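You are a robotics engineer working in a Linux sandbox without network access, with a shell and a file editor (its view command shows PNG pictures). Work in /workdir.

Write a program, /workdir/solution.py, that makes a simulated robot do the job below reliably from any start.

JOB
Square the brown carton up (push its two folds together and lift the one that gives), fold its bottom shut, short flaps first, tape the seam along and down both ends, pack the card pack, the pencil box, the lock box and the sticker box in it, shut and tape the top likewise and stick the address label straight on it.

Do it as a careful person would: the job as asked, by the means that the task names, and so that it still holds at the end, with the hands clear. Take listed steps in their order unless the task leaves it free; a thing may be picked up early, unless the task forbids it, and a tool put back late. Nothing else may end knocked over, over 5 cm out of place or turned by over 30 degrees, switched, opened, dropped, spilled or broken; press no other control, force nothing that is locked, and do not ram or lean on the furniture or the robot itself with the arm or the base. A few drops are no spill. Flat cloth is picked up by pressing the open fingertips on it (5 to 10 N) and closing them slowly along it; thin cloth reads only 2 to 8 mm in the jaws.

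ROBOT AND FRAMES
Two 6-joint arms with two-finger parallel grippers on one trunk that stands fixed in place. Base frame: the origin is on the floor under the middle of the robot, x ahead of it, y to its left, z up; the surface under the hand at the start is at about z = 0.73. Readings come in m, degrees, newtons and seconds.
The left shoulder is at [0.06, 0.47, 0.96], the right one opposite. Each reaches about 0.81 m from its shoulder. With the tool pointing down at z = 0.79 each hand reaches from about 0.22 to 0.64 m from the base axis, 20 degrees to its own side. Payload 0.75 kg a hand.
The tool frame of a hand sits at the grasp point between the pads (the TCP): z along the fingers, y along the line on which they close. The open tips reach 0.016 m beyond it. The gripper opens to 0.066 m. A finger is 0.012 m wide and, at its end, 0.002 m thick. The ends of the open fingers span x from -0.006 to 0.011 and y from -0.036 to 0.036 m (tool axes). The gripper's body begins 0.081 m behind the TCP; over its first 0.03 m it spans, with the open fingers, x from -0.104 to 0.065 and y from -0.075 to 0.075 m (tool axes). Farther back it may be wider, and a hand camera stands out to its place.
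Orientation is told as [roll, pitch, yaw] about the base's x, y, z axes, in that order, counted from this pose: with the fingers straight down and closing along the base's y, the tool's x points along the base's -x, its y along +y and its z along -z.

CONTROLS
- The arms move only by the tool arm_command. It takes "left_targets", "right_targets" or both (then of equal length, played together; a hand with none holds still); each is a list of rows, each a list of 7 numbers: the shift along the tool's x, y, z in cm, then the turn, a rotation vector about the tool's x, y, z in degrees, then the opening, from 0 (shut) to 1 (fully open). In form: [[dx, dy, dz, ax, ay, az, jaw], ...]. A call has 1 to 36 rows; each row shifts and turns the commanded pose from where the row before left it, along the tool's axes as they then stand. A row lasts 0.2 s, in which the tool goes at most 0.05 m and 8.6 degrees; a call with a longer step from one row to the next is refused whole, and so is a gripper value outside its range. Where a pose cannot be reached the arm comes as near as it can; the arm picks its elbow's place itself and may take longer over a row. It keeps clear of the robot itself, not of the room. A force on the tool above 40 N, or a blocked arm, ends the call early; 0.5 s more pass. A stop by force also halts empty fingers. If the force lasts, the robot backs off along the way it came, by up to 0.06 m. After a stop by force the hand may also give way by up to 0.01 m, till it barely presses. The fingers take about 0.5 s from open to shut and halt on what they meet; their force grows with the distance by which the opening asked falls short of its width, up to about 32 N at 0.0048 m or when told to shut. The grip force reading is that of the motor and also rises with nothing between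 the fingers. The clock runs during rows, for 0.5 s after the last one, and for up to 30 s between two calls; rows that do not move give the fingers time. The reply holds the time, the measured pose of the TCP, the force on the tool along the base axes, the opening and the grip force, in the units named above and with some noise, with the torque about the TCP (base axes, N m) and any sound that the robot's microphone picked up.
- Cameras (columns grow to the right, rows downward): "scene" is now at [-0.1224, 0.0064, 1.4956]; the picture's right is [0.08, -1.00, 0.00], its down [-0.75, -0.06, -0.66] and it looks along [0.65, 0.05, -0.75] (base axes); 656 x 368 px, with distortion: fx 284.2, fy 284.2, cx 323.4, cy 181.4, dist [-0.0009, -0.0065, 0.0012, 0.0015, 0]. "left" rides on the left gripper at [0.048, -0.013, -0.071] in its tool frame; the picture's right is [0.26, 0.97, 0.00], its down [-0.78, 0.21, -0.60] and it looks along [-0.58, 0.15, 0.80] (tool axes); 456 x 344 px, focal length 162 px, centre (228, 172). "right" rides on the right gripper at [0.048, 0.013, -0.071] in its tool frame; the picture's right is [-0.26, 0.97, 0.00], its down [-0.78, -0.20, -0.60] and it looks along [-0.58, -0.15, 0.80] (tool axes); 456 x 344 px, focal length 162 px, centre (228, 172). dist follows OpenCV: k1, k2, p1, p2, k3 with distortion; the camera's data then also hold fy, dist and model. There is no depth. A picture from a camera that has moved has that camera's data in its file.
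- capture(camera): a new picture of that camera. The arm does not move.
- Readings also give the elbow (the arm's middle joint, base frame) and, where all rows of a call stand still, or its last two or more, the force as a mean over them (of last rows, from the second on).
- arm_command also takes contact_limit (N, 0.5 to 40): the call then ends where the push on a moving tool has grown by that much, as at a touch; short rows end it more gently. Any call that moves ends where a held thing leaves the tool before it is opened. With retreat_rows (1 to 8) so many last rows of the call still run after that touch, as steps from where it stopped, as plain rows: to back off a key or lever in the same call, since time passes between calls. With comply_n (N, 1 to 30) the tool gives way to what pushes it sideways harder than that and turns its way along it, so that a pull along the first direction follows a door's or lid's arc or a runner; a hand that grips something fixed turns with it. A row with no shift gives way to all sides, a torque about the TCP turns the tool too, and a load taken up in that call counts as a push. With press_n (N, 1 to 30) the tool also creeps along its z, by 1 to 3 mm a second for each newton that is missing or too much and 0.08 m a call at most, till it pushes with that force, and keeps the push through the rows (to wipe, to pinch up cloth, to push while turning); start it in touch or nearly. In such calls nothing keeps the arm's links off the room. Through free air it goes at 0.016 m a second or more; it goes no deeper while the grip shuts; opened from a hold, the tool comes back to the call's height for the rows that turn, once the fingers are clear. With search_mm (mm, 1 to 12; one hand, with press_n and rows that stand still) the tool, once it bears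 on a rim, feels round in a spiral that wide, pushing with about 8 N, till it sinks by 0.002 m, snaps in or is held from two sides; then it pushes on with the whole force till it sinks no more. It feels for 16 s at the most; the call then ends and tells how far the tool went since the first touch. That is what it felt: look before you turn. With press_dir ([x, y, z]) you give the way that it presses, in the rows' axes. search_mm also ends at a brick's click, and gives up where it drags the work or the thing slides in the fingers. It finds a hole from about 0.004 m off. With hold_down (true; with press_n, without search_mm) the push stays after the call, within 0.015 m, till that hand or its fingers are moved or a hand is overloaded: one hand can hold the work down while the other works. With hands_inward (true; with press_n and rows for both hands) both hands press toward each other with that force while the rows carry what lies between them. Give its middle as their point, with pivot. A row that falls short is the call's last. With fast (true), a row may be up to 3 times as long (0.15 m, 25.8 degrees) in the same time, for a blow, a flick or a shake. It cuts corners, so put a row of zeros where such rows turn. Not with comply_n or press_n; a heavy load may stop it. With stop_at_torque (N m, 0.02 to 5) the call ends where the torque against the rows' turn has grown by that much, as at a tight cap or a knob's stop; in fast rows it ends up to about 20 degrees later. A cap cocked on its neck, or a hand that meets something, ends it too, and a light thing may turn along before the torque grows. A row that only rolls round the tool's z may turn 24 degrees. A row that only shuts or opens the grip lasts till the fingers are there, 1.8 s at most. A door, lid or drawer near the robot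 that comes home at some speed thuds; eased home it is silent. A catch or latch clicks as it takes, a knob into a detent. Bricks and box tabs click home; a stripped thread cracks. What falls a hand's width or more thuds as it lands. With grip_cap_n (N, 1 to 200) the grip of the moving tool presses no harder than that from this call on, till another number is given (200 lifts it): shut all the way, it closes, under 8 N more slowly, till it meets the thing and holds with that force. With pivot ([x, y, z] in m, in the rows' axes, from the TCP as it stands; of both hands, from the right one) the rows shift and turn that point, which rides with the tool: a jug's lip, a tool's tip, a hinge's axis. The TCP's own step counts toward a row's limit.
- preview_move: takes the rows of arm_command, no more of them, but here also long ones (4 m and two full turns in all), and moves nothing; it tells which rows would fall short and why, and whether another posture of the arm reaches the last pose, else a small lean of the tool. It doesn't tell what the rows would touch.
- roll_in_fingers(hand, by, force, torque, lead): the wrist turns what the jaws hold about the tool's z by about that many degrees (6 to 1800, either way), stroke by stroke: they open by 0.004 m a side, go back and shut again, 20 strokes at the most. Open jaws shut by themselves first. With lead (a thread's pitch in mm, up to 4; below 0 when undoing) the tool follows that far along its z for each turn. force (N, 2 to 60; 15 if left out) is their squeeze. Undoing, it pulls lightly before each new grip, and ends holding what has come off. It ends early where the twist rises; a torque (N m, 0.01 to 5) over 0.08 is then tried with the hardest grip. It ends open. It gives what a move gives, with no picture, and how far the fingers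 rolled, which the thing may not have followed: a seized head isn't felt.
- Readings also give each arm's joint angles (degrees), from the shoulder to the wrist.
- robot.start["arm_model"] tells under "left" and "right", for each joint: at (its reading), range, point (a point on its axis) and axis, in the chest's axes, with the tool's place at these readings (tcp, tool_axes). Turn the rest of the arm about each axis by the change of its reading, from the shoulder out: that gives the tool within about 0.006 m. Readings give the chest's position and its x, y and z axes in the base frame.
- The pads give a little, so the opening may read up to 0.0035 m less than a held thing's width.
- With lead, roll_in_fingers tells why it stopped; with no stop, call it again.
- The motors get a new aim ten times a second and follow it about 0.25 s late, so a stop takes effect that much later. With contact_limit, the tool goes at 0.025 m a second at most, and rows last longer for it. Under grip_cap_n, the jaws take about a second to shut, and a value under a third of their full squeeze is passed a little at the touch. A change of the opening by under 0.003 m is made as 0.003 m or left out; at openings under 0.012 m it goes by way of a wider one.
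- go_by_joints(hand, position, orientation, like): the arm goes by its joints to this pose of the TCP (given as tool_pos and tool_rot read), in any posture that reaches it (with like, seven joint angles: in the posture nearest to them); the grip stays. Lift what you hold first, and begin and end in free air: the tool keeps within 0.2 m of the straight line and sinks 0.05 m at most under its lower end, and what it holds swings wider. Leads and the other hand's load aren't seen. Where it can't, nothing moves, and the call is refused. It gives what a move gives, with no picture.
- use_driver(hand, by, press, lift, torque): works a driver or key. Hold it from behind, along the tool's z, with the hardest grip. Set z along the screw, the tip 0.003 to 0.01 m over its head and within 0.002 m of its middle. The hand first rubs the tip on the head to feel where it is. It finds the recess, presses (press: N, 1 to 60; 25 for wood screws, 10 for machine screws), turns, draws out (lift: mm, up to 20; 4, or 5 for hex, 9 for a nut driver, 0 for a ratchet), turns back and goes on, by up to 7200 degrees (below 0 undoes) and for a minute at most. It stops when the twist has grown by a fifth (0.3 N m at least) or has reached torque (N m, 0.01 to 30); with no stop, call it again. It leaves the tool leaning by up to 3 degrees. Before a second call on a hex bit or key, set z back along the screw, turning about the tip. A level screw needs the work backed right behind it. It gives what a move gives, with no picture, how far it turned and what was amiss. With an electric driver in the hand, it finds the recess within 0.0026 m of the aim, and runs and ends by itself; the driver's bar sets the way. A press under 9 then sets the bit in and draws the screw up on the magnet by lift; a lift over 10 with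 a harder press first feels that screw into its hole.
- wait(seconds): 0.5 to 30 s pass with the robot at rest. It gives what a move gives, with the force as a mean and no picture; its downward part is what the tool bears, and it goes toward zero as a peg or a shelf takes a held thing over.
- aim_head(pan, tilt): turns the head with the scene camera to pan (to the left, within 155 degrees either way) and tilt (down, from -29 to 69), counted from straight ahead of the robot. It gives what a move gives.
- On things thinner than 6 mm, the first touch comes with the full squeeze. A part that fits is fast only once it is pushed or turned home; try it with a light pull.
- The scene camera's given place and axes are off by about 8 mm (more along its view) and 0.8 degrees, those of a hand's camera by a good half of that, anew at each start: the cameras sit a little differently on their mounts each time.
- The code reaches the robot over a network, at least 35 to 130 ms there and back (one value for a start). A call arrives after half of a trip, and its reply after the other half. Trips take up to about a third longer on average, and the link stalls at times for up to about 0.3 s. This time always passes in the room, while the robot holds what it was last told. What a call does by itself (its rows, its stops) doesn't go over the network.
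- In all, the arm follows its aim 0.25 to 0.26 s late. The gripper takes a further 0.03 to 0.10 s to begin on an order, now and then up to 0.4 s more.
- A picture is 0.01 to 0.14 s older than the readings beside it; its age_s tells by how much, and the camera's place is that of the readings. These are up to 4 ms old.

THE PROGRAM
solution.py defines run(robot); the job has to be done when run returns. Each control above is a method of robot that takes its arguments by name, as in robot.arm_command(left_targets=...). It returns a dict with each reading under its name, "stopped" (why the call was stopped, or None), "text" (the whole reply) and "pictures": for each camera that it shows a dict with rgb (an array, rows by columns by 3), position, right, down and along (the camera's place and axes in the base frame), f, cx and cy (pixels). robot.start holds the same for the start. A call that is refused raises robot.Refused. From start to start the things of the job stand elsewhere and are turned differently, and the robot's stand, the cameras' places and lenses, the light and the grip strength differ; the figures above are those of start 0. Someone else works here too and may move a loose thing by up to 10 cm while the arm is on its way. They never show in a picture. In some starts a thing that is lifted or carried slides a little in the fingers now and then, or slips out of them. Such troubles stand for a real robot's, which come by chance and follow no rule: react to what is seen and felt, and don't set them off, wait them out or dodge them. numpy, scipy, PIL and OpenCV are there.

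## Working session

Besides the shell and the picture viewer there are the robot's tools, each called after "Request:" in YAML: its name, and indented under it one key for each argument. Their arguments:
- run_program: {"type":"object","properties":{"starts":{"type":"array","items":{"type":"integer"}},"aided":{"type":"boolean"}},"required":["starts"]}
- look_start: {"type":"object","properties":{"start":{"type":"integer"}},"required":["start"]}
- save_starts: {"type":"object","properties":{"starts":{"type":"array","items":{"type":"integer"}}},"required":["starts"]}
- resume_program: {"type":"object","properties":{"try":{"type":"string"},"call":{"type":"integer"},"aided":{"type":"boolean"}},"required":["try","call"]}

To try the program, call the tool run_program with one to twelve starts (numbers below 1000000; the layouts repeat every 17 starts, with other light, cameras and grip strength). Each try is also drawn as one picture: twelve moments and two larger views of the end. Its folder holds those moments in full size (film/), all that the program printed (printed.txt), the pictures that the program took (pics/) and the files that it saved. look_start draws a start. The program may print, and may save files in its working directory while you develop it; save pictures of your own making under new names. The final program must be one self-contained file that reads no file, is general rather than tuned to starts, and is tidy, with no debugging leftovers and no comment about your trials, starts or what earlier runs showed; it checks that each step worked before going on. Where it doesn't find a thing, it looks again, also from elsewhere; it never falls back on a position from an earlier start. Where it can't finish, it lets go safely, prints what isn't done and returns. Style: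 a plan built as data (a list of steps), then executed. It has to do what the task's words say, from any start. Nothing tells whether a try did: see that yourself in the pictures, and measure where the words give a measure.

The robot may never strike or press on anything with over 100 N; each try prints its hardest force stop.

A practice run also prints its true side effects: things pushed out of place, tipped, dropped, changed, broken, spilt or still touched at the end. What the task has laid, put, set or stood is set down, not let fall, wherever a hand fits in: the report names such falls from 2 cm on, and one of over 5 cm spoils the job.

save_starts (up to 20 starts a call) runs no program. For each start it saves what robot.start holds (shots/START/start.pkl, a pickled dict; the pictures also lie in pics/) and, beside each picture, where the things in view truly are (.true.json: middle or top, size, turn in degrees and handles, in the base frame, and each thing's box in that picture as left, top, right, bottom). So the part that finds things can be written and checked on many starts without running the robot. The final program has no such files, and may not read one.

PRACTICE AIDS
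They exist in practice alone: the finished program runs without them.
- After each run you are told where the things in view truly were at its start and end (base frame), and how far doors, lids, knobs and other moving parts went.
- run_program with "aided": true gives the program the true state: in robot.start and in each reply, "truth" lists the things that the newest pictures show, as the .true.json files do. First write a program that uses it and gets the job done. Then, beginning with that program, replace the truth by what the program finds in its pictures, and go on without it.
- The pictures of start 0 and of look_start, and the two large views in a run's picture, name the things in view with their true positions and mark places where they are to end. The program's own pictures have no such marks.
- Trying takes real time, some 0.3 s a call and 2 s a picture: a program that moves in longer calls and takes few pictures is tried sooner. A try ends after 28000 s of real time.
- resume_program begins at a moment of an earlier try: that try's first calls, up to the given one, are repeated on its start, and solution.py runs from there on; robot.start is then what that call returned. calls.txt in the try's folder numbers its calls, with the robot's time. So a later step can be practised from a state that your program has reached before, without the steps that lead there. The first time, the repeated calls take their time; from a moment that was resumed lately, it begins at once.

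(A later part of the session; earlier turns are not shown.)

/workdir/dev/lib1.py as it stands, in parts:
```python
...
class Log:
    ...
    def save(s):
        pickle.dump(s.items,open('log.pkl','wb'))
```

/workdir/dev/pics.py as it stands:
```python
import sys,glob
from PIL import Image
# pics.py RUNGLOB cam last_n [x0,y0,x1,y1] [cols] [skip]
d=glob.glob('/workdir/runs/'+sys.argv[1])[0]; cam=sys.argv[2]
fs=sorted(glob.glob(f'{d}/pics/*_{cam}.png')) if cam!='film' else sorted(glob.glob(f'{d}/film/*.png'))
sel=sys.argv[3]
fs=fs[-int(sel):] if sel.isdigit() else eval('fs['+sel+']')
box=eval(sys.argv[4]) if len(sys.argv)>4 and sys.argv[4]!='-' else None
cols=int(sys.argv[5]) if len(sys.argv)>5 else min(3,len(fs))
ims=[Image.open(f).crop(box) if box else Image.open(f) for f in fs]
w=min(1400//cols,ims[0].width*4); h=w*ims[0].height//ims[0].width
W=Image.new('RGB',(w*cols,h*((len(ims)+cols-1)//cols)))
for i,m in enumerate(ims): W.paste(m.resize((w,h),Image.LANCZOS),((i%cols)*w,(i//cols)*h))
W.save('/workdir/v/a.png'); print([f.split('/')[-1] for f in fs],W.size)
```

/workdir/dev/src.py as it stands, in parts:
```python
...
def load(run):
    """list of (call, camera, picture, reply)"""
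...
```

```bash
cd /workdir && cat src/50_hands.py; grep -n "" runs/128_start69/calls.txt | sed -n '412,420p' | cut -c1-300; tail -12 runs/128_start69/printed.txt | cut -c1-300; ls runs/128_start69 runs/128_start69/film
```

```text
# ---------------------------------------------------------------- moving the hands

REST = {"left": np.array([15.0, -15, 120, 10, 65, 0]), "right": np.array([15.0, -15, 120, 10, 65, 0])}
Load = namedtuple("Load", "weight middle points")
NO_LOAD = Load(0.0, np.zeros(3), np.zeros((0, 3)))


def rows_between(a, b, step, turn):
    return max(1, int(np.ceil(max(apart(a, b) / (step, turn)) - 1e-6)))


def joint_line(hand, *stations):
    """Poses along straight lines in joint space."""
    poses = []
    for a, b in zip(stations, stations[1:]):
        count = 1 + int(max(np.abs(b - a).max() / 9, *apart(pose_at(hand, a), pose_at(hand, b)) / (0.036, 7.2)))
        poses += [pose_at(hand, a + (b - a) * share) for share in shares(count)]
    return poses


def winding_way(first, last, free):
    """Grows a tree of free postures from each end till the two meet; gives the corners of the way, or None."""
    random, trees = np.random.default_rng(0), [{tuple(first): None}, {tuple(last): None}]
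    line = lambda a, b: map(tuple, np.linspace(a, b, 2 + int(np.abs(np.subtract(a, b)).max() / 4))[1:])

    def grow(tree, toward):
        node = min(tree, key=lambda node: np.linalg.norm(np.subtract(node, toward)))
        for step in itertools.takewhile(free, line(node, toward)):
            tree.setdefault(step, node)
            node = step
        return node

    def branch(tree, node):
        return [] if node is None else [node, *branch(tree, tree[node])]

    for k in range(400):
        tree, opposite = trees[k % 2], trees[1 - k % 2]
        meeting = grow(tree, first + (last - first) * random.uniform(-0.1, 1.1) + random.normal(size=6) * 28)
        if grow(opposite, meeting) == meeting:
            way, corners = branch(trees[0], meeting)[::-1] + branch(trees[1], meeting)[1:], [0]
            while corners[-1] < len(way) - 1:
                at = corners[-1]
                corners.append(next(to for to in range(len(way) - 1, at, -1) if to == at + 1 or all(map(free, line(way[at], way[to])))))
            return [np.array(way[at]) for at in corners]


class Hands:
    """Moves the arms. Poses here are true ones: the joints' offsets and friction are allowed for."""

    def __init__(self, robot):
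        self.robot, self.reading, self.heard = robot, robot.start, ""
        self.offsets = {hand: np.zeros(6) for hand in SIDE}
        self.mount = {hand: inv(self.read(hand)) @ camera_place(robot.start["pictures"][hand]) for hand in SIDE}
        self.camera_error = {camera: np.zeros(6) for camera in ("scene", *SIDE)}
        self.sent = {hand: self.read(hand) for hand in SIDE}
        self.aim = dict(self.sent)
        self.jaw = {hand: min(1.0, self.gap(hand) / WIDE_OPEN) for hand in SIDE}
        self.heading = {hand: np.zeros(6) for hand in SIDE}
        self.trim = {hand: np.zeros(6) for hand in SIDE}
        self.load = {hand: NO_LOAD for hand in SIDE}
        self.room, self.adrift = {}, set(SIDE)

    # readings

    def read(self, hand):
        turn = Rotation.from_euler("xyz", self.reading[hand + "_tool_rot"], degrees=True).as_matrix()
        return T(self.reading[hand + "_tool_pos"], turn @ DOWN)

    def true(self, hand, read_pose, offsets=None):
        joints, load = joints_for(hand, read_pose)[0], self.load[hand]
        flex = JOINT_FLEX * joint_torques(hand, joints, -load.weight * Z, load.middle)
        return pose_at(hand, joints + flex + (self.offsets[hand] if offsets is None else offsets))

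    def at(self, hand):
        return self.true(hand, self.read(hand))

    def tips(self, hand):
        return app(self.at(hand), 0.016 * Z)

    def gap(self, hand):
        return self.reading[hand + "_finger_gap"]

    def moment(self, hand):
        return np.array(self.reading[hand + "_moment"])

    def call(self, control, **arguments):
        reply = getattr(self.robot, control)(**arguments)
        if "left_tool_pos" in reply:
            self.reading = reply
        self.heard += " " + str(reply.get("heard", ""))
        return reply

    # pictures

    def camera(self, name, told, error=None, offsets=None):
        """Where a camera truly is when it is told to be there."""
        error = self.camera_error[name] if error is None else error
        if name == "scene":
            return nudged(told, error)
        return self.true(name, told @ inv(self.mount[name]), offsets) @ nudged(self.mount[name], error)

    def view(self, name):
        picture = self.call("capture", camera=name)["pictures"][name]
        view = View(picture, self.camera(name, camera_place(picture)))
        view.name, view.told = name, camera_place(picture)
        return view

    # moves

    def anchor(self, hand):
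        """Makes sure that the robot's commanded pose is the one on record; for a hand in free air."""
        angles = Rotation.from_matrix(self.sent[hand][:3, :3] @ DOWN).as_euler("xyz", degrees=True)
        with suppress(self.robot.Refused):
            self.call("go_by_joints", hand=hand, position=self.sent[hand][:3, 3].tolist(), orientation=angles.tolist(),
                      like=self.reading[hand + "_joint angles"])
            self.adrift.discard(hand)

    def halted(self, hand):
        """After a stop the robot commands what keeps the hand where it is."""
        self.aim[hand], self.heading[hand], self.trim[hand] = self.at(hand), np.zeros(6), np.zeros(6)
        self.sent[hand] = self.orders(hand, [self.aim[hand]])[0]
        self.adrift.add(hand)

    def orders(self, hand, poses):
        """The poses to command so that the hand truly follows these."""
        before, heading, load, out = joints_for(hand, self.aim[hand])[0], self.heading[hand], self.load[hand], []
        for pose in poses:
            joints, spare = joints_for(hand, pose)
            if spare < -6 or np.abs(joints - before).max() > 200:
                raise Trouble(f"the {hand} arm cannot reach {pose[:3, 3].round(3)} that way")
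            heading = np.clip(heading + (joints - before) / 0.3, -1, 1)
            bearing = (JOINT_GIVE + JOINT_FLEX) * joint_torques(hand, joints, load.weight * Z, load.middle)
            bearing += JOINT_SAG * joint_torques(hand, joints, Z, -0.1 * Z)
            extra = JOINT_LAG * heading + bearing + self.trim[hand] - self.offsets[hand]
            out.append(pose_at(hand, joints + extra))
            before = joints
        self.heading[hand] = heading
        return out

    def play(self, paths, jaws=None, jolts=0, **options):
        """Runs one pose a row for each hand; a jaw is one value or one a row. False if more force stops came than the jolts allowed."""
        count = max(map(len, paths.values()))
        padded = lambda values: list(values) + [values[-1]] * (count - len(values))
        jaws = {hand: padded(np.atleast_1d((jaws or {}).get(hand, self.jaw[hand]))) for hand in paths}
        orders = {hand: self.orders(hand, padded(poses)) for hand, poses in paths.items()}
        done = 0
        while done < count:
            rows, last, source = {hand: [] for hand in paths}, dict(self.sent), []
            for k in range(done, count):
                parts = max(rows_between(last[hand], orders[hand][k], 0.049, 8.5) for hand in paths)
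                if source and len(source) + parts > 36:
                    break
                for hand in paths:
                    start = last[hand]
                    for share in shares(parts):
                        pose = mix(start, orders[hand][k], share)
                        change, last[hand] = inv(last[hand]) @ pose, pose
                        rows[hand].append([*map(float, change[:3, 3] * 100), *map(float, rotv(change[:3, :3])), float(jaws[hand][k])])
                source += [k] * parts
            reply = self.call("arm_command", **{hand + "_targets": rows[hand] for hand in paths}, **options)
            self.sent, done = last, source[-1] + 1
            self.jaw.update({hand: jaws[hand][done - 1] for hand in paths})
            short = [key.split()[0] for key in reply if "out of reach" in key]
            for hand in paths if reply["stopped"] else short:
                self.halted(hand)
            if short:
                raise Trouble(f"the {short[0]} arm fell short of its aim")
            jolts -= bool(reply["stopped"]) and "held thing left" not in reply["stopped"]
            if jolts < 0:
                return False
            for hand in paths:
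                if reply["stopped"] and hand in reply["stopped"].split(":")[0] and self.load[hand].weight:
                    self.load[hand] = NO_LOAD
                    raise Slipped(f"what the {hand} hand carried has slipped out of its fingers")
            if reply["stopped"]:
                done = source[int(reply["stopped"].split("row ")[1].split()[0].strip(":")) - 1]
        self.aim.update({hand: poses[-1] for hand, poses in paths.items()})
        return True

    def move(self, ways, jaws=None, step=0.035, turn=7.0, hold=0, **options):
        """Straight lines through the poses; the hands keep in step from pose to pose."""
        ways = {hand: [way] if isinstance(way, np.ndarray) else list(way) for hand, way in ways.items()}
        paths = {hand: [self.aim[hand]] for hand in ways}
        for k in range(max(map(len, ways.values()))):
            goals = {hand: way[min(k, len(way) - 1)] for hand, way in ways.items()}
            count = max(rows_between(paths[hand][-1], goal, step, turn) for hand, goal in goals.items())
            for hand, goal in goals.items():
                start = paths[hand][-1]
                paths[hand] += [mix(start, goal, share) for share in shares(count)]
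        if not self.play({hand: path[1:] + path[-1:] * hold for hand, path in paths.items()}, jaws, **options):
            raise Trouble("a move was stopped by a force")

    def grip(self, jaws, force=200):
        rows = 3 if force > 30 else 6
        self.play({hand: [self.aim[hand]] * rows for hand in jaws}, jaws, grip_cap_n=force)

    def settle(self, *hands, within=0.002):
        """Takes out what the hands still miss their aim by; for hands in free air."""
        for doubt in (0.5, 0.0):
            off = [hand for hand in hands if np.linalg.norm(self.tips(hand) - app(self.aim[hand], 0.016 * Z)) > within]
            for hand in off:
                miss = joints_for(hand, self.aim[hand])[0] - joints_for(hand, self.at(hand))[0]
                reversal = (np.sign(miss) - self.heading[hand]) * (np.abs(miss) > 0.15)
                self.heading[hand] = self.heading[hand] + reversal
                self.trim[hand] = np.clip(self.trim[hand] + miss * (np.abs(miss) > 0.15) - doubt * reversal * JOINT_LAG, -3, 3)
            if off:
                self.play({hand: [self.aim[hand]] for hand in off})

    # free ways

    def points(self, hand, pose, jaw=None):
        return np.vstack([hand_points(pose, self.jaw[hand] if jaw is None else jaw), app(pose, self.load[hand].points)])

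    def spare(self, hand, pose):
        """How many degrees the joints keep from their ends."""
        joints, spare = joints_for(hand, pose)
        return min(spare + 4, joints_for(hand, pose_at(hand, joints - self.offsets[hand]))[1])

    def hovering(self, hand, pose, by):
        """The pose raised by this much, leaning toward the shoulder as far as the arm needs to reach it."""
        point = app(pose, 0.016 * Z) + by * Z
        axis = unit(np.cross(Z, shoulder(hand) - point))
        poses = [tip(point, rotm(axis * lean) @ pose[:3, :3]) for lean in range(0, 31, 3)]
        return max(poses, key=lambda pose: min(self.spare(hand, pose), 8))

    def clearance(self, hand, poses, jaw=None, ignore=(), other=None):
        """The least room along the poses: from the table, the robot, the things on the table and the other hand."""
        own = np.vstack([self.points(hand, pose, jaw) for pose in poses])
        joints = [joints_for(hand, pose)[0] for pose in poses]
        arm = np.vstack([forearm_points(hand, angles) for angles in joints])
        room = [min(self.spare(hand, pose) for pose in poses) * 0.006, 0.001 * (85 - np.abs(np.diff(joints, axis=0)).max(initial=0)),
                own[:, 2].min() - TABLE + 0.012, off_the_robot(own) + 0.012]
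        for name, boxes in self.room.items():
            for box in boxes if name not in ignore else ():
                room += [box_distance(own, *box).min(), box_distance(arm, *box).min() - 0.03]
        if other is not None:
            theirs = self.points(OTHER[hand], other)
            their_arm = forearm_points(OTHER[hand], joints_for(OTHER[hand], other)[0])
            room += [cdist(own, theirs).min() - 0.025, cdist(own, their_arm).min() - 0.04, cdist(arm, theirs).min() - 0.04]
        return min(room)

    def route(self, hand, goal, jaw, ignore=(), other=None):
        """The shortest of many ways to the goal that keeps clear of everything known."""
        start = self.aim[hand]
        other = self.aim[OTHER[hand]] if other is None else other
        room = lambda poses: self.clearance(hand, poses, jaw, ignore, other)
        ends = [(end, room([end]) - 0.002) for end in (start, goal)]
        slack = lambda pose: room([pose]) - min(0.022, *(there + 0.3 * apart(pose, end)[0] for end, there in ends))
        first, last = joints_for(hand, start)[0], joints_for(hand, goal)[0]
        random = np.random.default_rng(0)
        near = lambda pose, back, up: joints_for(hand, raised(backed(pose, back), up))[0]
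        exits = [(0, 0), (0, 0.05), (0.04, 0.02), (0, 0.1), (0.06, 0.08), (0, 0.17)]
        middles = [[], [REST[hand]], [(first + last) / 2 - [12, 12, 0, 0, 0, 0]]]
        middles += [[(first + last) / 2 + random.normal(size=6) * [18, 18, 18, 25, 20, 25]] for _ in range(8)]
        ways = [[first, *([near(start, *a)] if any(a) else []), *middle, *([near(goal, *b)] if any(b) else []), last]
                for a in exits for b in exits for middle in middles]
        ways.sort(key=lambda way: np.abs(np.diff(way, axis=0) * [2, 2, 1.5, 1, 1, 1]).max(1).sum())
        best = (-np.inf, None)
        for way in ways:
            poses, least = joint_line(hand, *way), 0.0
            for pose in poses[::-1]:
                least = min(least, slack(pose))
                if least < best[0]:
                    break
            if least >= 0:
                return poses
            if least > best[0]:
                best = (least, poses)
        if best[0] < -0.004:
            within = lambda joints: (np.abs(joints - JOINT_RANGE.mean(1)) < np.ptp(JOINT_RANGE, axis=1) / 2).all()
            way = winding_way(first, last, lambda joints: within(joints) and slack(pose_at(hand, joints)) > -0.003)
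            if way:
                return joint_line(hand, *way)
        if best[0] < -0.012:
            raise Trouble(f"no free way for the {hand} hand to {goal[:3, 3].round(3)}")
        return best[1]

    def travel(self, goals, jaws=None, ignore=()):
        """Takes the hands through free air to their goals, together where their ways keep apart."""
        jaws = jaws or {}
        wide = {hand: max(self.jaw[hand], jaws.get(hand, 0)) for hand in goals}
        for hand in goals:
            self.trim[hand] = np.zeros(6)
        batches = [{hand: None} for hand in goals]
        if len(goals) == 2:
            paths = {hand: self.route(hand, goal, wide[hand], ignore, goals[OTHER[hand]]) for hand, goal in goals.items()}
            pairs = [[path[min(k, len(path) - 1)] for path in paths.values()] for k in range(max(map(len, paths.values())))]
            if all(cdist(*map(self.points, paths, pair)).min() > 0.05 for pair in pairs):
                batches = [paths]
        for batch in batches:
            paths = {hand: path or self.route(hand, goals[hand], wide[hand], ignore) for hand, path in batch.items()}
            if not self.play(paths, jaws):
                raise Trouble("a hand met something on its way")
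        for hand in self.adrift & set(goals):
            self.anchor(hand)

    def look_at(self, hand, point, normal):
        """Takes a hand's camera to where it has the squarest view of a point on a face."""
        sights = []
        for yaw, pitch, far, column in itertools.product(range(-160, 180, 20), (-30, -15, 0, 15, 30), (0.2, 0.26), (-0.7, -0.35, 0, 0.35, 0.7)):
            turn = Rz(yaw) @ Ry(-pitch) @ DOWN @ self.mount[hand][:3, :3]
            ray = turn @ unit([column, -0.45, 1])
            sights.append((ray @ normal + 0.1 * abs(column), T(point - far * ray, turn) @ inv(self.mount[hand])))
        for slant, pose in sorted(sights, key=lambda sight: sight[0]):
            if slant < -0.25 and self.spare(hand, pose) > 8 and self.clearance(hand, [pose], other=self.aim[OTHER[hand]]) > 0.03:
                with suppress(Trouble):
                    return self.travel({hand: pose}, {hand: 0})

    def rest(self, *hands):
        self.travel({hand: pose_at(hand, REST[hand]) for hand in hands or SIDE})


412:412 716.6 s arm_command
413:413 716.7 s capture
414:414 721.1 s arm_command
415:415 721.2 s capture
416:416 722.3 s arm_command
417:417 723.9 s arm_command
418:418 728.3 s arm_command
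419:419 729.0 s go_by_joints
420:420 729.1 s capture
runs/128_start69:
calls.txt
film
film.png
log.pkl
log.txt
marks.pkl
pics
printed.txt
solution.py

runs/128_start69/film:
00_0s.png
01_149s.png
02_264s.png
03_418s.png
04_481s.png
05_546s.png
06_575s.png
07_637s.png
08_721s.png
09_739s.png
10_740s.png
11_773s.png
```

```bash
cd /workdir && python3 - <<'E'
import pickle
L=[x for x in pickle.load(open('runs/128_start69/log.pkl','rb')) if x[0]!='joints']
for i in range(410,424):
    n,k,r=L[i]
    print(i,n,{a:(len(b) if isinstance(b,list) and a.endswith('targets') else b) for a,b in k.items()} if n!='go_by_joints' else '', r.get('stopped'), r.get('heard'), r.get('right_tool_pos'), r.get('right_finger_gap'), r.get('right_grip_force'), r.get('right_ft_force'), r.get('right_moment'))
    for t in r.get('truth',[]):
        if 'gun' in t['name']: print('    ',t)
print(L[414][2]['text'])
E
python3 - <<'E'
from PIL import Image
ims=[Image.open('/workdir/runs/128_start69/film/'+f) for f in ('08_721s.png','09_739s.png','11_773s.png')]
w,h=ims[0].size; s=Image.new('RGB',(w*2,h*2))
for k,i in enumerate(ims): s.paste(i,(k%2*w,k//2*h))
s.save('/workdir/v/a.png'); print(w,h)
E
```

```text
410 arm_command {'right_targets': 4} None None [0.4254, -0.633, 0.7562] 0.0657 0.0 [-2.3, 1.6, 3.8] [-0.04, 0.09, -0.07]
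     {'name': 'red tape gun', 'centre': [0.48, -0.613, 0.759], 'size': [0.307, 0.125, 0.058], 'yaw': -7.0, 'tilt': 0, 'foot_top_z': [0.73, 0.788], 'handles': [[0.385, -0.619, 0.759]]}
411 arm_command {'right_targets': 3, 'grip_cap_n': 200} None None [0.4262, -0.6335, 0.7566] 0.0221 28.0 [-2.7, 3.4, 3.6] [-0.22, 0.15, -0.19]
     {'name': 'red tape gun', 'centre': [0.48, -0.613, 0.759], 'size': [0.307, 0.125, 0.058], 'yaw': -6.0, 'tilt': 0, 'foot_top_z': [0.73, 0.789], 'handles': [[0.385, -0.62, 0.759]]}
412 arm_command {'right_targets': 7} None None [0.4249, -0.6352, 0.8351] 0.0216 28.1 [1.9, 0.2, -8.2] [-0.19, 0.27, 0.0]
     {'name': 'red tape gun', 'centre': [0.475, -0.613, 0.833], 'size': [0.307, 0.125, 0.058], 'yaw': -5.0, 'tilt': 5, 'foot_top_z': [0.79, 0.876], 'handles': [[0.381, -0.621, 0.84]]}
413 capture {'camera': 'scene'} None None None None None None None
     {'name': 'red tape gun', 'centre': [0.475, -0.613, 0.833], 'size': [0.307, 0.125, 0.058], 'yaw': -5.0, 'tilt': 5, 'foot_top_z': [0.79, 0.876], 'handles': [[0.381, -0.621, 0.84]]}
414 arm_command {'right_targets': 35} stopped in row 13 (right hand): the held thing left the tool; the commanded pose is now the measured one thud [0.4937, -0.5466, 0.9499] 0.0 22.2 [-1.5, 1.1, -0.5] [0.0, -0.08, -0.05]
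415 capture {'camera': 'scene'} None None None None None None None
416 arm_command {'right_targets': 3} None None [0.4931, -0.5466, 0.9492] 0.026 0.1 [2.0, -0.4, 1.2] [0.1, 0.06, 0.01]
417 arm_command {'right_targets': 5} None None [0.4715, -0.5499, 0.997] 0.026 0.0 [0.3, 0.0, -4.3] [-0.02, -0.09, -0.01]
418 arm_command {'right_targets': 19} None None [0.3466, -0.3597, 0.9905] 0.026 0.0 [4.3, 1.5, 0.5] [0.06, -0.03, -0.13]
419 go_by_joints  None None [0.3457, -0.3605, 0.9927] 0.026 0.0 [1.8, -0.4, -2.2] [0.04, -0.08, 0.01]
420 capture {'camera': 'scene'} None None None None None None None
421 arm_command {'right_targets': 9} None None [0.5101, -0.1778, 1.0695] 0.026 0.1 [-4.8, -2.2, -1.2] [-0.02, 0.11, 0.05]
422 capture {'camera': 'right'} None None None None None None None
423 capture {'camera': 'scene'} None None None None None None None
t: 721.1
left_tool_pos: [0.3432, -0.0805, 0.8388]
left_tool_rot: [-72.3, -3.9, -18.9]
left_ft_force: [0.7, 1.4, 4.4]
left_moment: [0.27, 0.02, -0.07]
left_finger_gap: 0.0067
left_grip_force: 0.0
left_joint angles: [47.3, 52.7, 0.0, 77.9, 95.2, 56.3, -41.6]
left_elbow: [0.2461, 0.2681, 1.095]
right_tool_pos: [0.4937, -0.5466, 0.9499]
right_tool_rot: [30.6, 31.6, -120.4]
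right_ft_force: [-1.5, 1.1, -0.5]
right_moment: [0.0, -0.08, -0.05]
right_finger_gap: 0.0
right_grip_force: 22.2
right_joint angles: [-18.9, 1.1, 0.0, 121.7, 49.0, 26.8, 71.7]
right_elbow: [0.1221, -0.4911, 1.2591]
right joints allow a turn about the tool's z of: [100.0, -240.0]
chest position: [-0.0001, -0.0001, 0.9601]
chest axes: [[1.0, 0.0, 0.0001], [0.0, 1.0, -0.0001], [-0.0001, 0.0001, 1.0]]
head pan, tilt: [-5.9, 50.0]
heard: thud
stops so far: 1, the hardest at 40 N
stopped in row 13 (right hand): the held thing left the tool; the commanded pose is now the measured one
640 400
```

View /workdir/v/a.png

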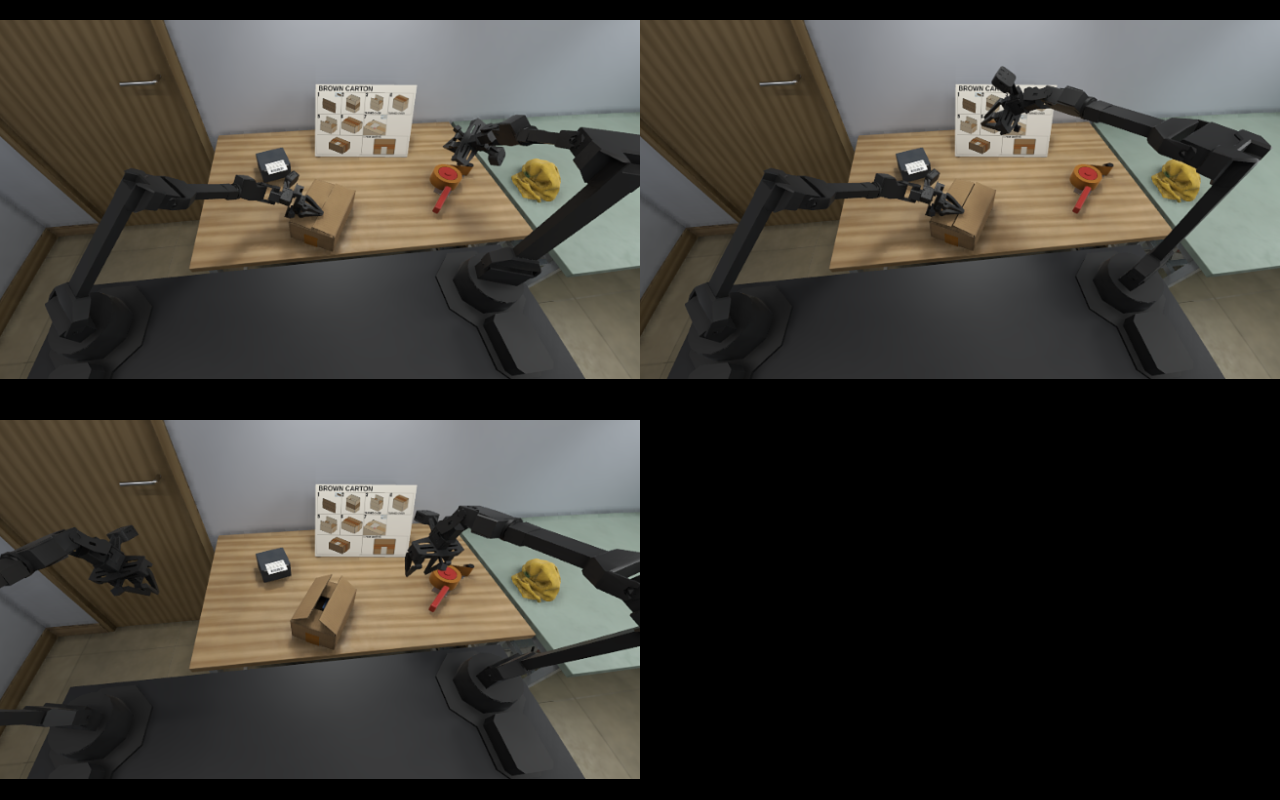

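```bash
cd /workdir && python3 - <<'E'
import pickle
L=[x for x in pickle.load(open('runs/128_start69/log.pkl','rb')) if x[0]!='joints']
last=None
for i in range(414,len(L)):
    n,k,r=L[i]
    for t in r.get('truth',[]):
        if 'gun' in t['name'] and t!=last: print(i,t); last=t
E
grep -l "slipped out" runs/*/log.txt | wc -l; grep -H "slipped out" runs/*/log.txt | cut -c1-130; ls -d runs/* | wc -l; grep -l "take the tape gun again" runs/*/log.txt | wc -l;  grep -l "\] take the tape gun" runs/*/log.txt | wc -l; cat src/60_holds.py; python3 dev/pics.py '128_start69' scene 'slice(-3,None)' '(330,100,560,260)' 3
```

```text
440 {'name': 'red tape gun', 'centre': [0.492, -0.606, 0.759], 'size': [0.307, 0.125, 0.058], 'yaw': -43.0, 'tilt': 0, 'foot_top_z': [0.73, 0.788], 'handles': [[0.411, -0.556, 0.759]]}
445 {'name': 'red tape gun', 'centre': [0.494, -0.602, 0.759], 'size': [0.307, 0.125, 0.058], 'yaw': -46.0, 'tilt': 0, 'foot_top_z': [0.73, 0.788], 'handles': [[0.417, -0.547, 0.759]]}
9
runs/093_start14/log.txt:Trouble what the right hand carried has slipped out of its fingers
runs/097_start14/log.txt:Trouble what the right hand carried has slipped out of its fingers
runs/115_start50/log.txt:Trouble in the step 'make room': what the left hand carried has slipped out of its fingers
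runs/115_start52/log.txt:Trouble in the step 'make room': what the left hand carried has slipped out of its fingers
runs/115_start55/log.txt:Trouble in the step 'pack the lock box': what the left hand carried has slipped out of its fingers
runs/115_start56/log.txt:Trouble in the step 'make room': what the left hand carried has slipped out of its fingers
runs/115_start56/log.txt:Trouble in the step 'make room': what the left hand carried has slipped out of its fingers
runs/115_start60/log.txt:Trouble in the step 'make room': what the left hand carried has slipped out of its fingers
runs/121_start65/log.txt:Trouble in the step 'pack the pencil box': what the left hand carried has slipped out of its fingers
runs/128_start69/log.txt:Trouble in the step 'tape the top': what the right hand carried has slipped out of its fingers
223
61
51
# ---------------------------------------------------------------- where the hands go on the carton

END = {"left": 1.0, "right": -1.0}
DIAGONAL, AJAR = 36.0, 0.12
TIP_CORNER = (-0.006, 0, 0.016)
ROLLER, ROLLER_RADIUS = np.array([0.136, -0.051, 0]), 0.0135
GUN_HANGING = T([-0.05, -0.018, -0.002], Ry(-41) @ DOWN @ Rz(180))


def fold_touch(flat, hand, y, z, lean):
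    """Both fingertips against one fold of the flat carton. With their heels on the table, the lean sets how high they meet it."""
    heel = 0.015 * np.sin(np.radians(lean)) + (hand == "left") * np.interp(lean, (17, 27), (0, 0.005))
    return flat @ tip([0, y, max(z, heel)], Rz(-90 * END[hand]) @ Ry(-lean) @ DOWN, TIP_CORNER)


def opening(flat, angle, roll, leans, force):
    """Both hands pushing on the folds while the carton opens to this angle, rolled over its right lower crease."""
    crease = np.array([-HALF_LONG, BOARD])
    left = crease + (2 * HALF_LONG + BOARD) * Rz(roll)[:2, 0] - [0, 0.002 - roll * 0.0003]
    right = crease + (2 * HALF_WIDE + BOARD) * Rz(180 - angle + roll)[:2, 0] - [0, 0.006 - roll * 0.0003]
    push = flat[:3, :3] @ [0, *unit(left - right) * force]
    pushes = -push * [1, 1, 0] - (0.15 * force + np.interp(angle, (16, 35), (2.5, 0))) * Z, push
    return {hand: (fold_touch(flat, hand, *point, lean), push) for hand, point, lean, push in zip(SIDE, (left, right), leans, pushes)}


def roof_pinch(skew, pitch=30):
    """The right hand on the upper bottom flap of the lying carton, in the carton's place; the flap bends with the pitch."""
    hinge = (HALF_WIDE + BOARD / 2) * Rz(skew)[:, 0] + [0, -0.005, LONG_HINGE]
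    return T(hinge, Ry(pitch)) @ T((FLAP - 0.012) * Z, Ry(90) @ Rz(25) @ pointing(X, -Z))


def flap_pinch(place, flap, angle, skew=0.0, slack=0.0, firm=0.0):
    """The outer fingertip on a flap, whose end clears the inner finger by the slack; in a firm pinch the fingers lie along it.

    Gives the pose, the way that the finger pushes, and the jaws' opening.
    """
    along, reach, tilt, leans = {0: (-0.086, 0.05, -12 - 21 * firm, (25, 6, 22, 40, 40)),
                                 2: (-0.012 - 0.06 * firm, 0.056 - 0.031 * firm, 0, (25, 6, 20, 28, 28))}.get(flap, (0, 0.054, 0, (30, 6, 24, 43, 48)))
    lean = np.interp(angle, (-40, 0, 45, 90, 115), leans) * (1 - firm) - angle * firm
    across = np.radians(min(abs(angle + lean), 90))
    gap = BOARD * np.cos(across) + (FLAP - reach) * np.sin(across) + slack
    hinge = place @ T(turn=Rz(90 * flap - 90)) @ T([along, (HALF_WIDE, HALF_LONG)[flap % 2], (LONG_HINGE, SHORT_HINGE)[flap % 2]], Rz(skew))
    pose = hinge @ tip(Rx(angle) @ [0, BOARD, reach], Rx(-lean) @ Ry(tilt) @ DOWN, (0, gap / 2, 0.016))
    return pose @ T(turn=Rz(180 * (flap > 0))), -hinge[:3, :3] @ Rx(angle) @ Y, gap / WIDE_OPEN


def toggle(place, x, y, z, lean=33, away=0):
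    """The right hand's open fingers over both short flaps, leaning over the right wall."""
    return place @ tip([x, y, SHORT_HINGE + z], Rx(away) @ Ry(-lean) @ DOWN)


def straddling(place):
    """The right hand's open fingers, one on each long flap."""
    return place @ tip([0, -0.012, LID], Rz(-90) @ DOWN)


def holding(place, x, y, z=0.0, lean=72):
    """The left hand's lower finger on the shut flaps: either steep, on its tip, or flat, on its back. In between, its tip digs in."""
    return place @ tip([x, y, LID + z + 0.004 * (lean > 60)], Rz(-90) @ Rx(-lean) @ Ry(-12) @ DOWN, (0, AJAR * WIDE_OPEN / 2, 0.016))


def item_grip(turn, pitch, along=0.0, height=0.005):
    """The fingers on the long sides of a box, in the box's place."""
    return T(turn=Rz(turn)) @ tip([along, 0, height + 0.006 * abs(np.sin(np.radians(pitch)))], Ry(pitch) @ DOWN)


def stack_place(place, y, height):
    """The place of a box in the carton, so far along the seam; its x leads toward the middle."""
    return place @ T([0, y, 2 * BOARD - ON_BOTTOM + height], Rz(-90 * np.sign(y)))


def spreading(place, hand, angle):
    """Shut fingers inside a long flap, pushing it outward to this angle; the left hand has the right flap."""
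    side = place @ T(turn=Rz(90 + 90 * END[hand]))
    return side @ tip([HALF_WIDE, 0, LONG_HINGE] + Ry(-angle) @ [-0.004, 0, 0.058], Rx(12 - 12 * END[hand]) @ Ry(12) @ DOWN)


def gun_grip(roll):
    """The right hand on the gun's handle, so aslant that the handle's tail soon rests against the hand."""
    return T([-0.05, -0.017, -0.002], Rx(roll) @ Ry(-36) @ DOWN @ Rz(180))


def gun_at(place, y, z, raise_by, x=0.0):
    """The gun's place with its roller's middle there and its handle raised toward the near end."""
    turn = np.array([-Y, Z, -X]).T @ Rz(-raise_by)
    return place @ T(np.array([x, y, z]) - turn @ ROLLER, turn)


def corner_grip(line, hand, roll, pitch, off=0.0):
    """Open fingers round an upright edge of the carton; the line's x runs through two such edges."""
    end = END[hand]
    turn = pointing(-end * X, end * Y)
    turn = turn if turn[2, 0] > 0 else turn @ Rz(180)
    return line @ T(turn=Rx(-roll)) @ T([end * 0.102, 0, 0], Rz(DIAGONAL - 45)) @ tip([end * off, 0, 0], Ry(-end * pitch) @ turn)


['467_scene.png', '470_scene.png', '479_scene.png'] (1398, 324)
```

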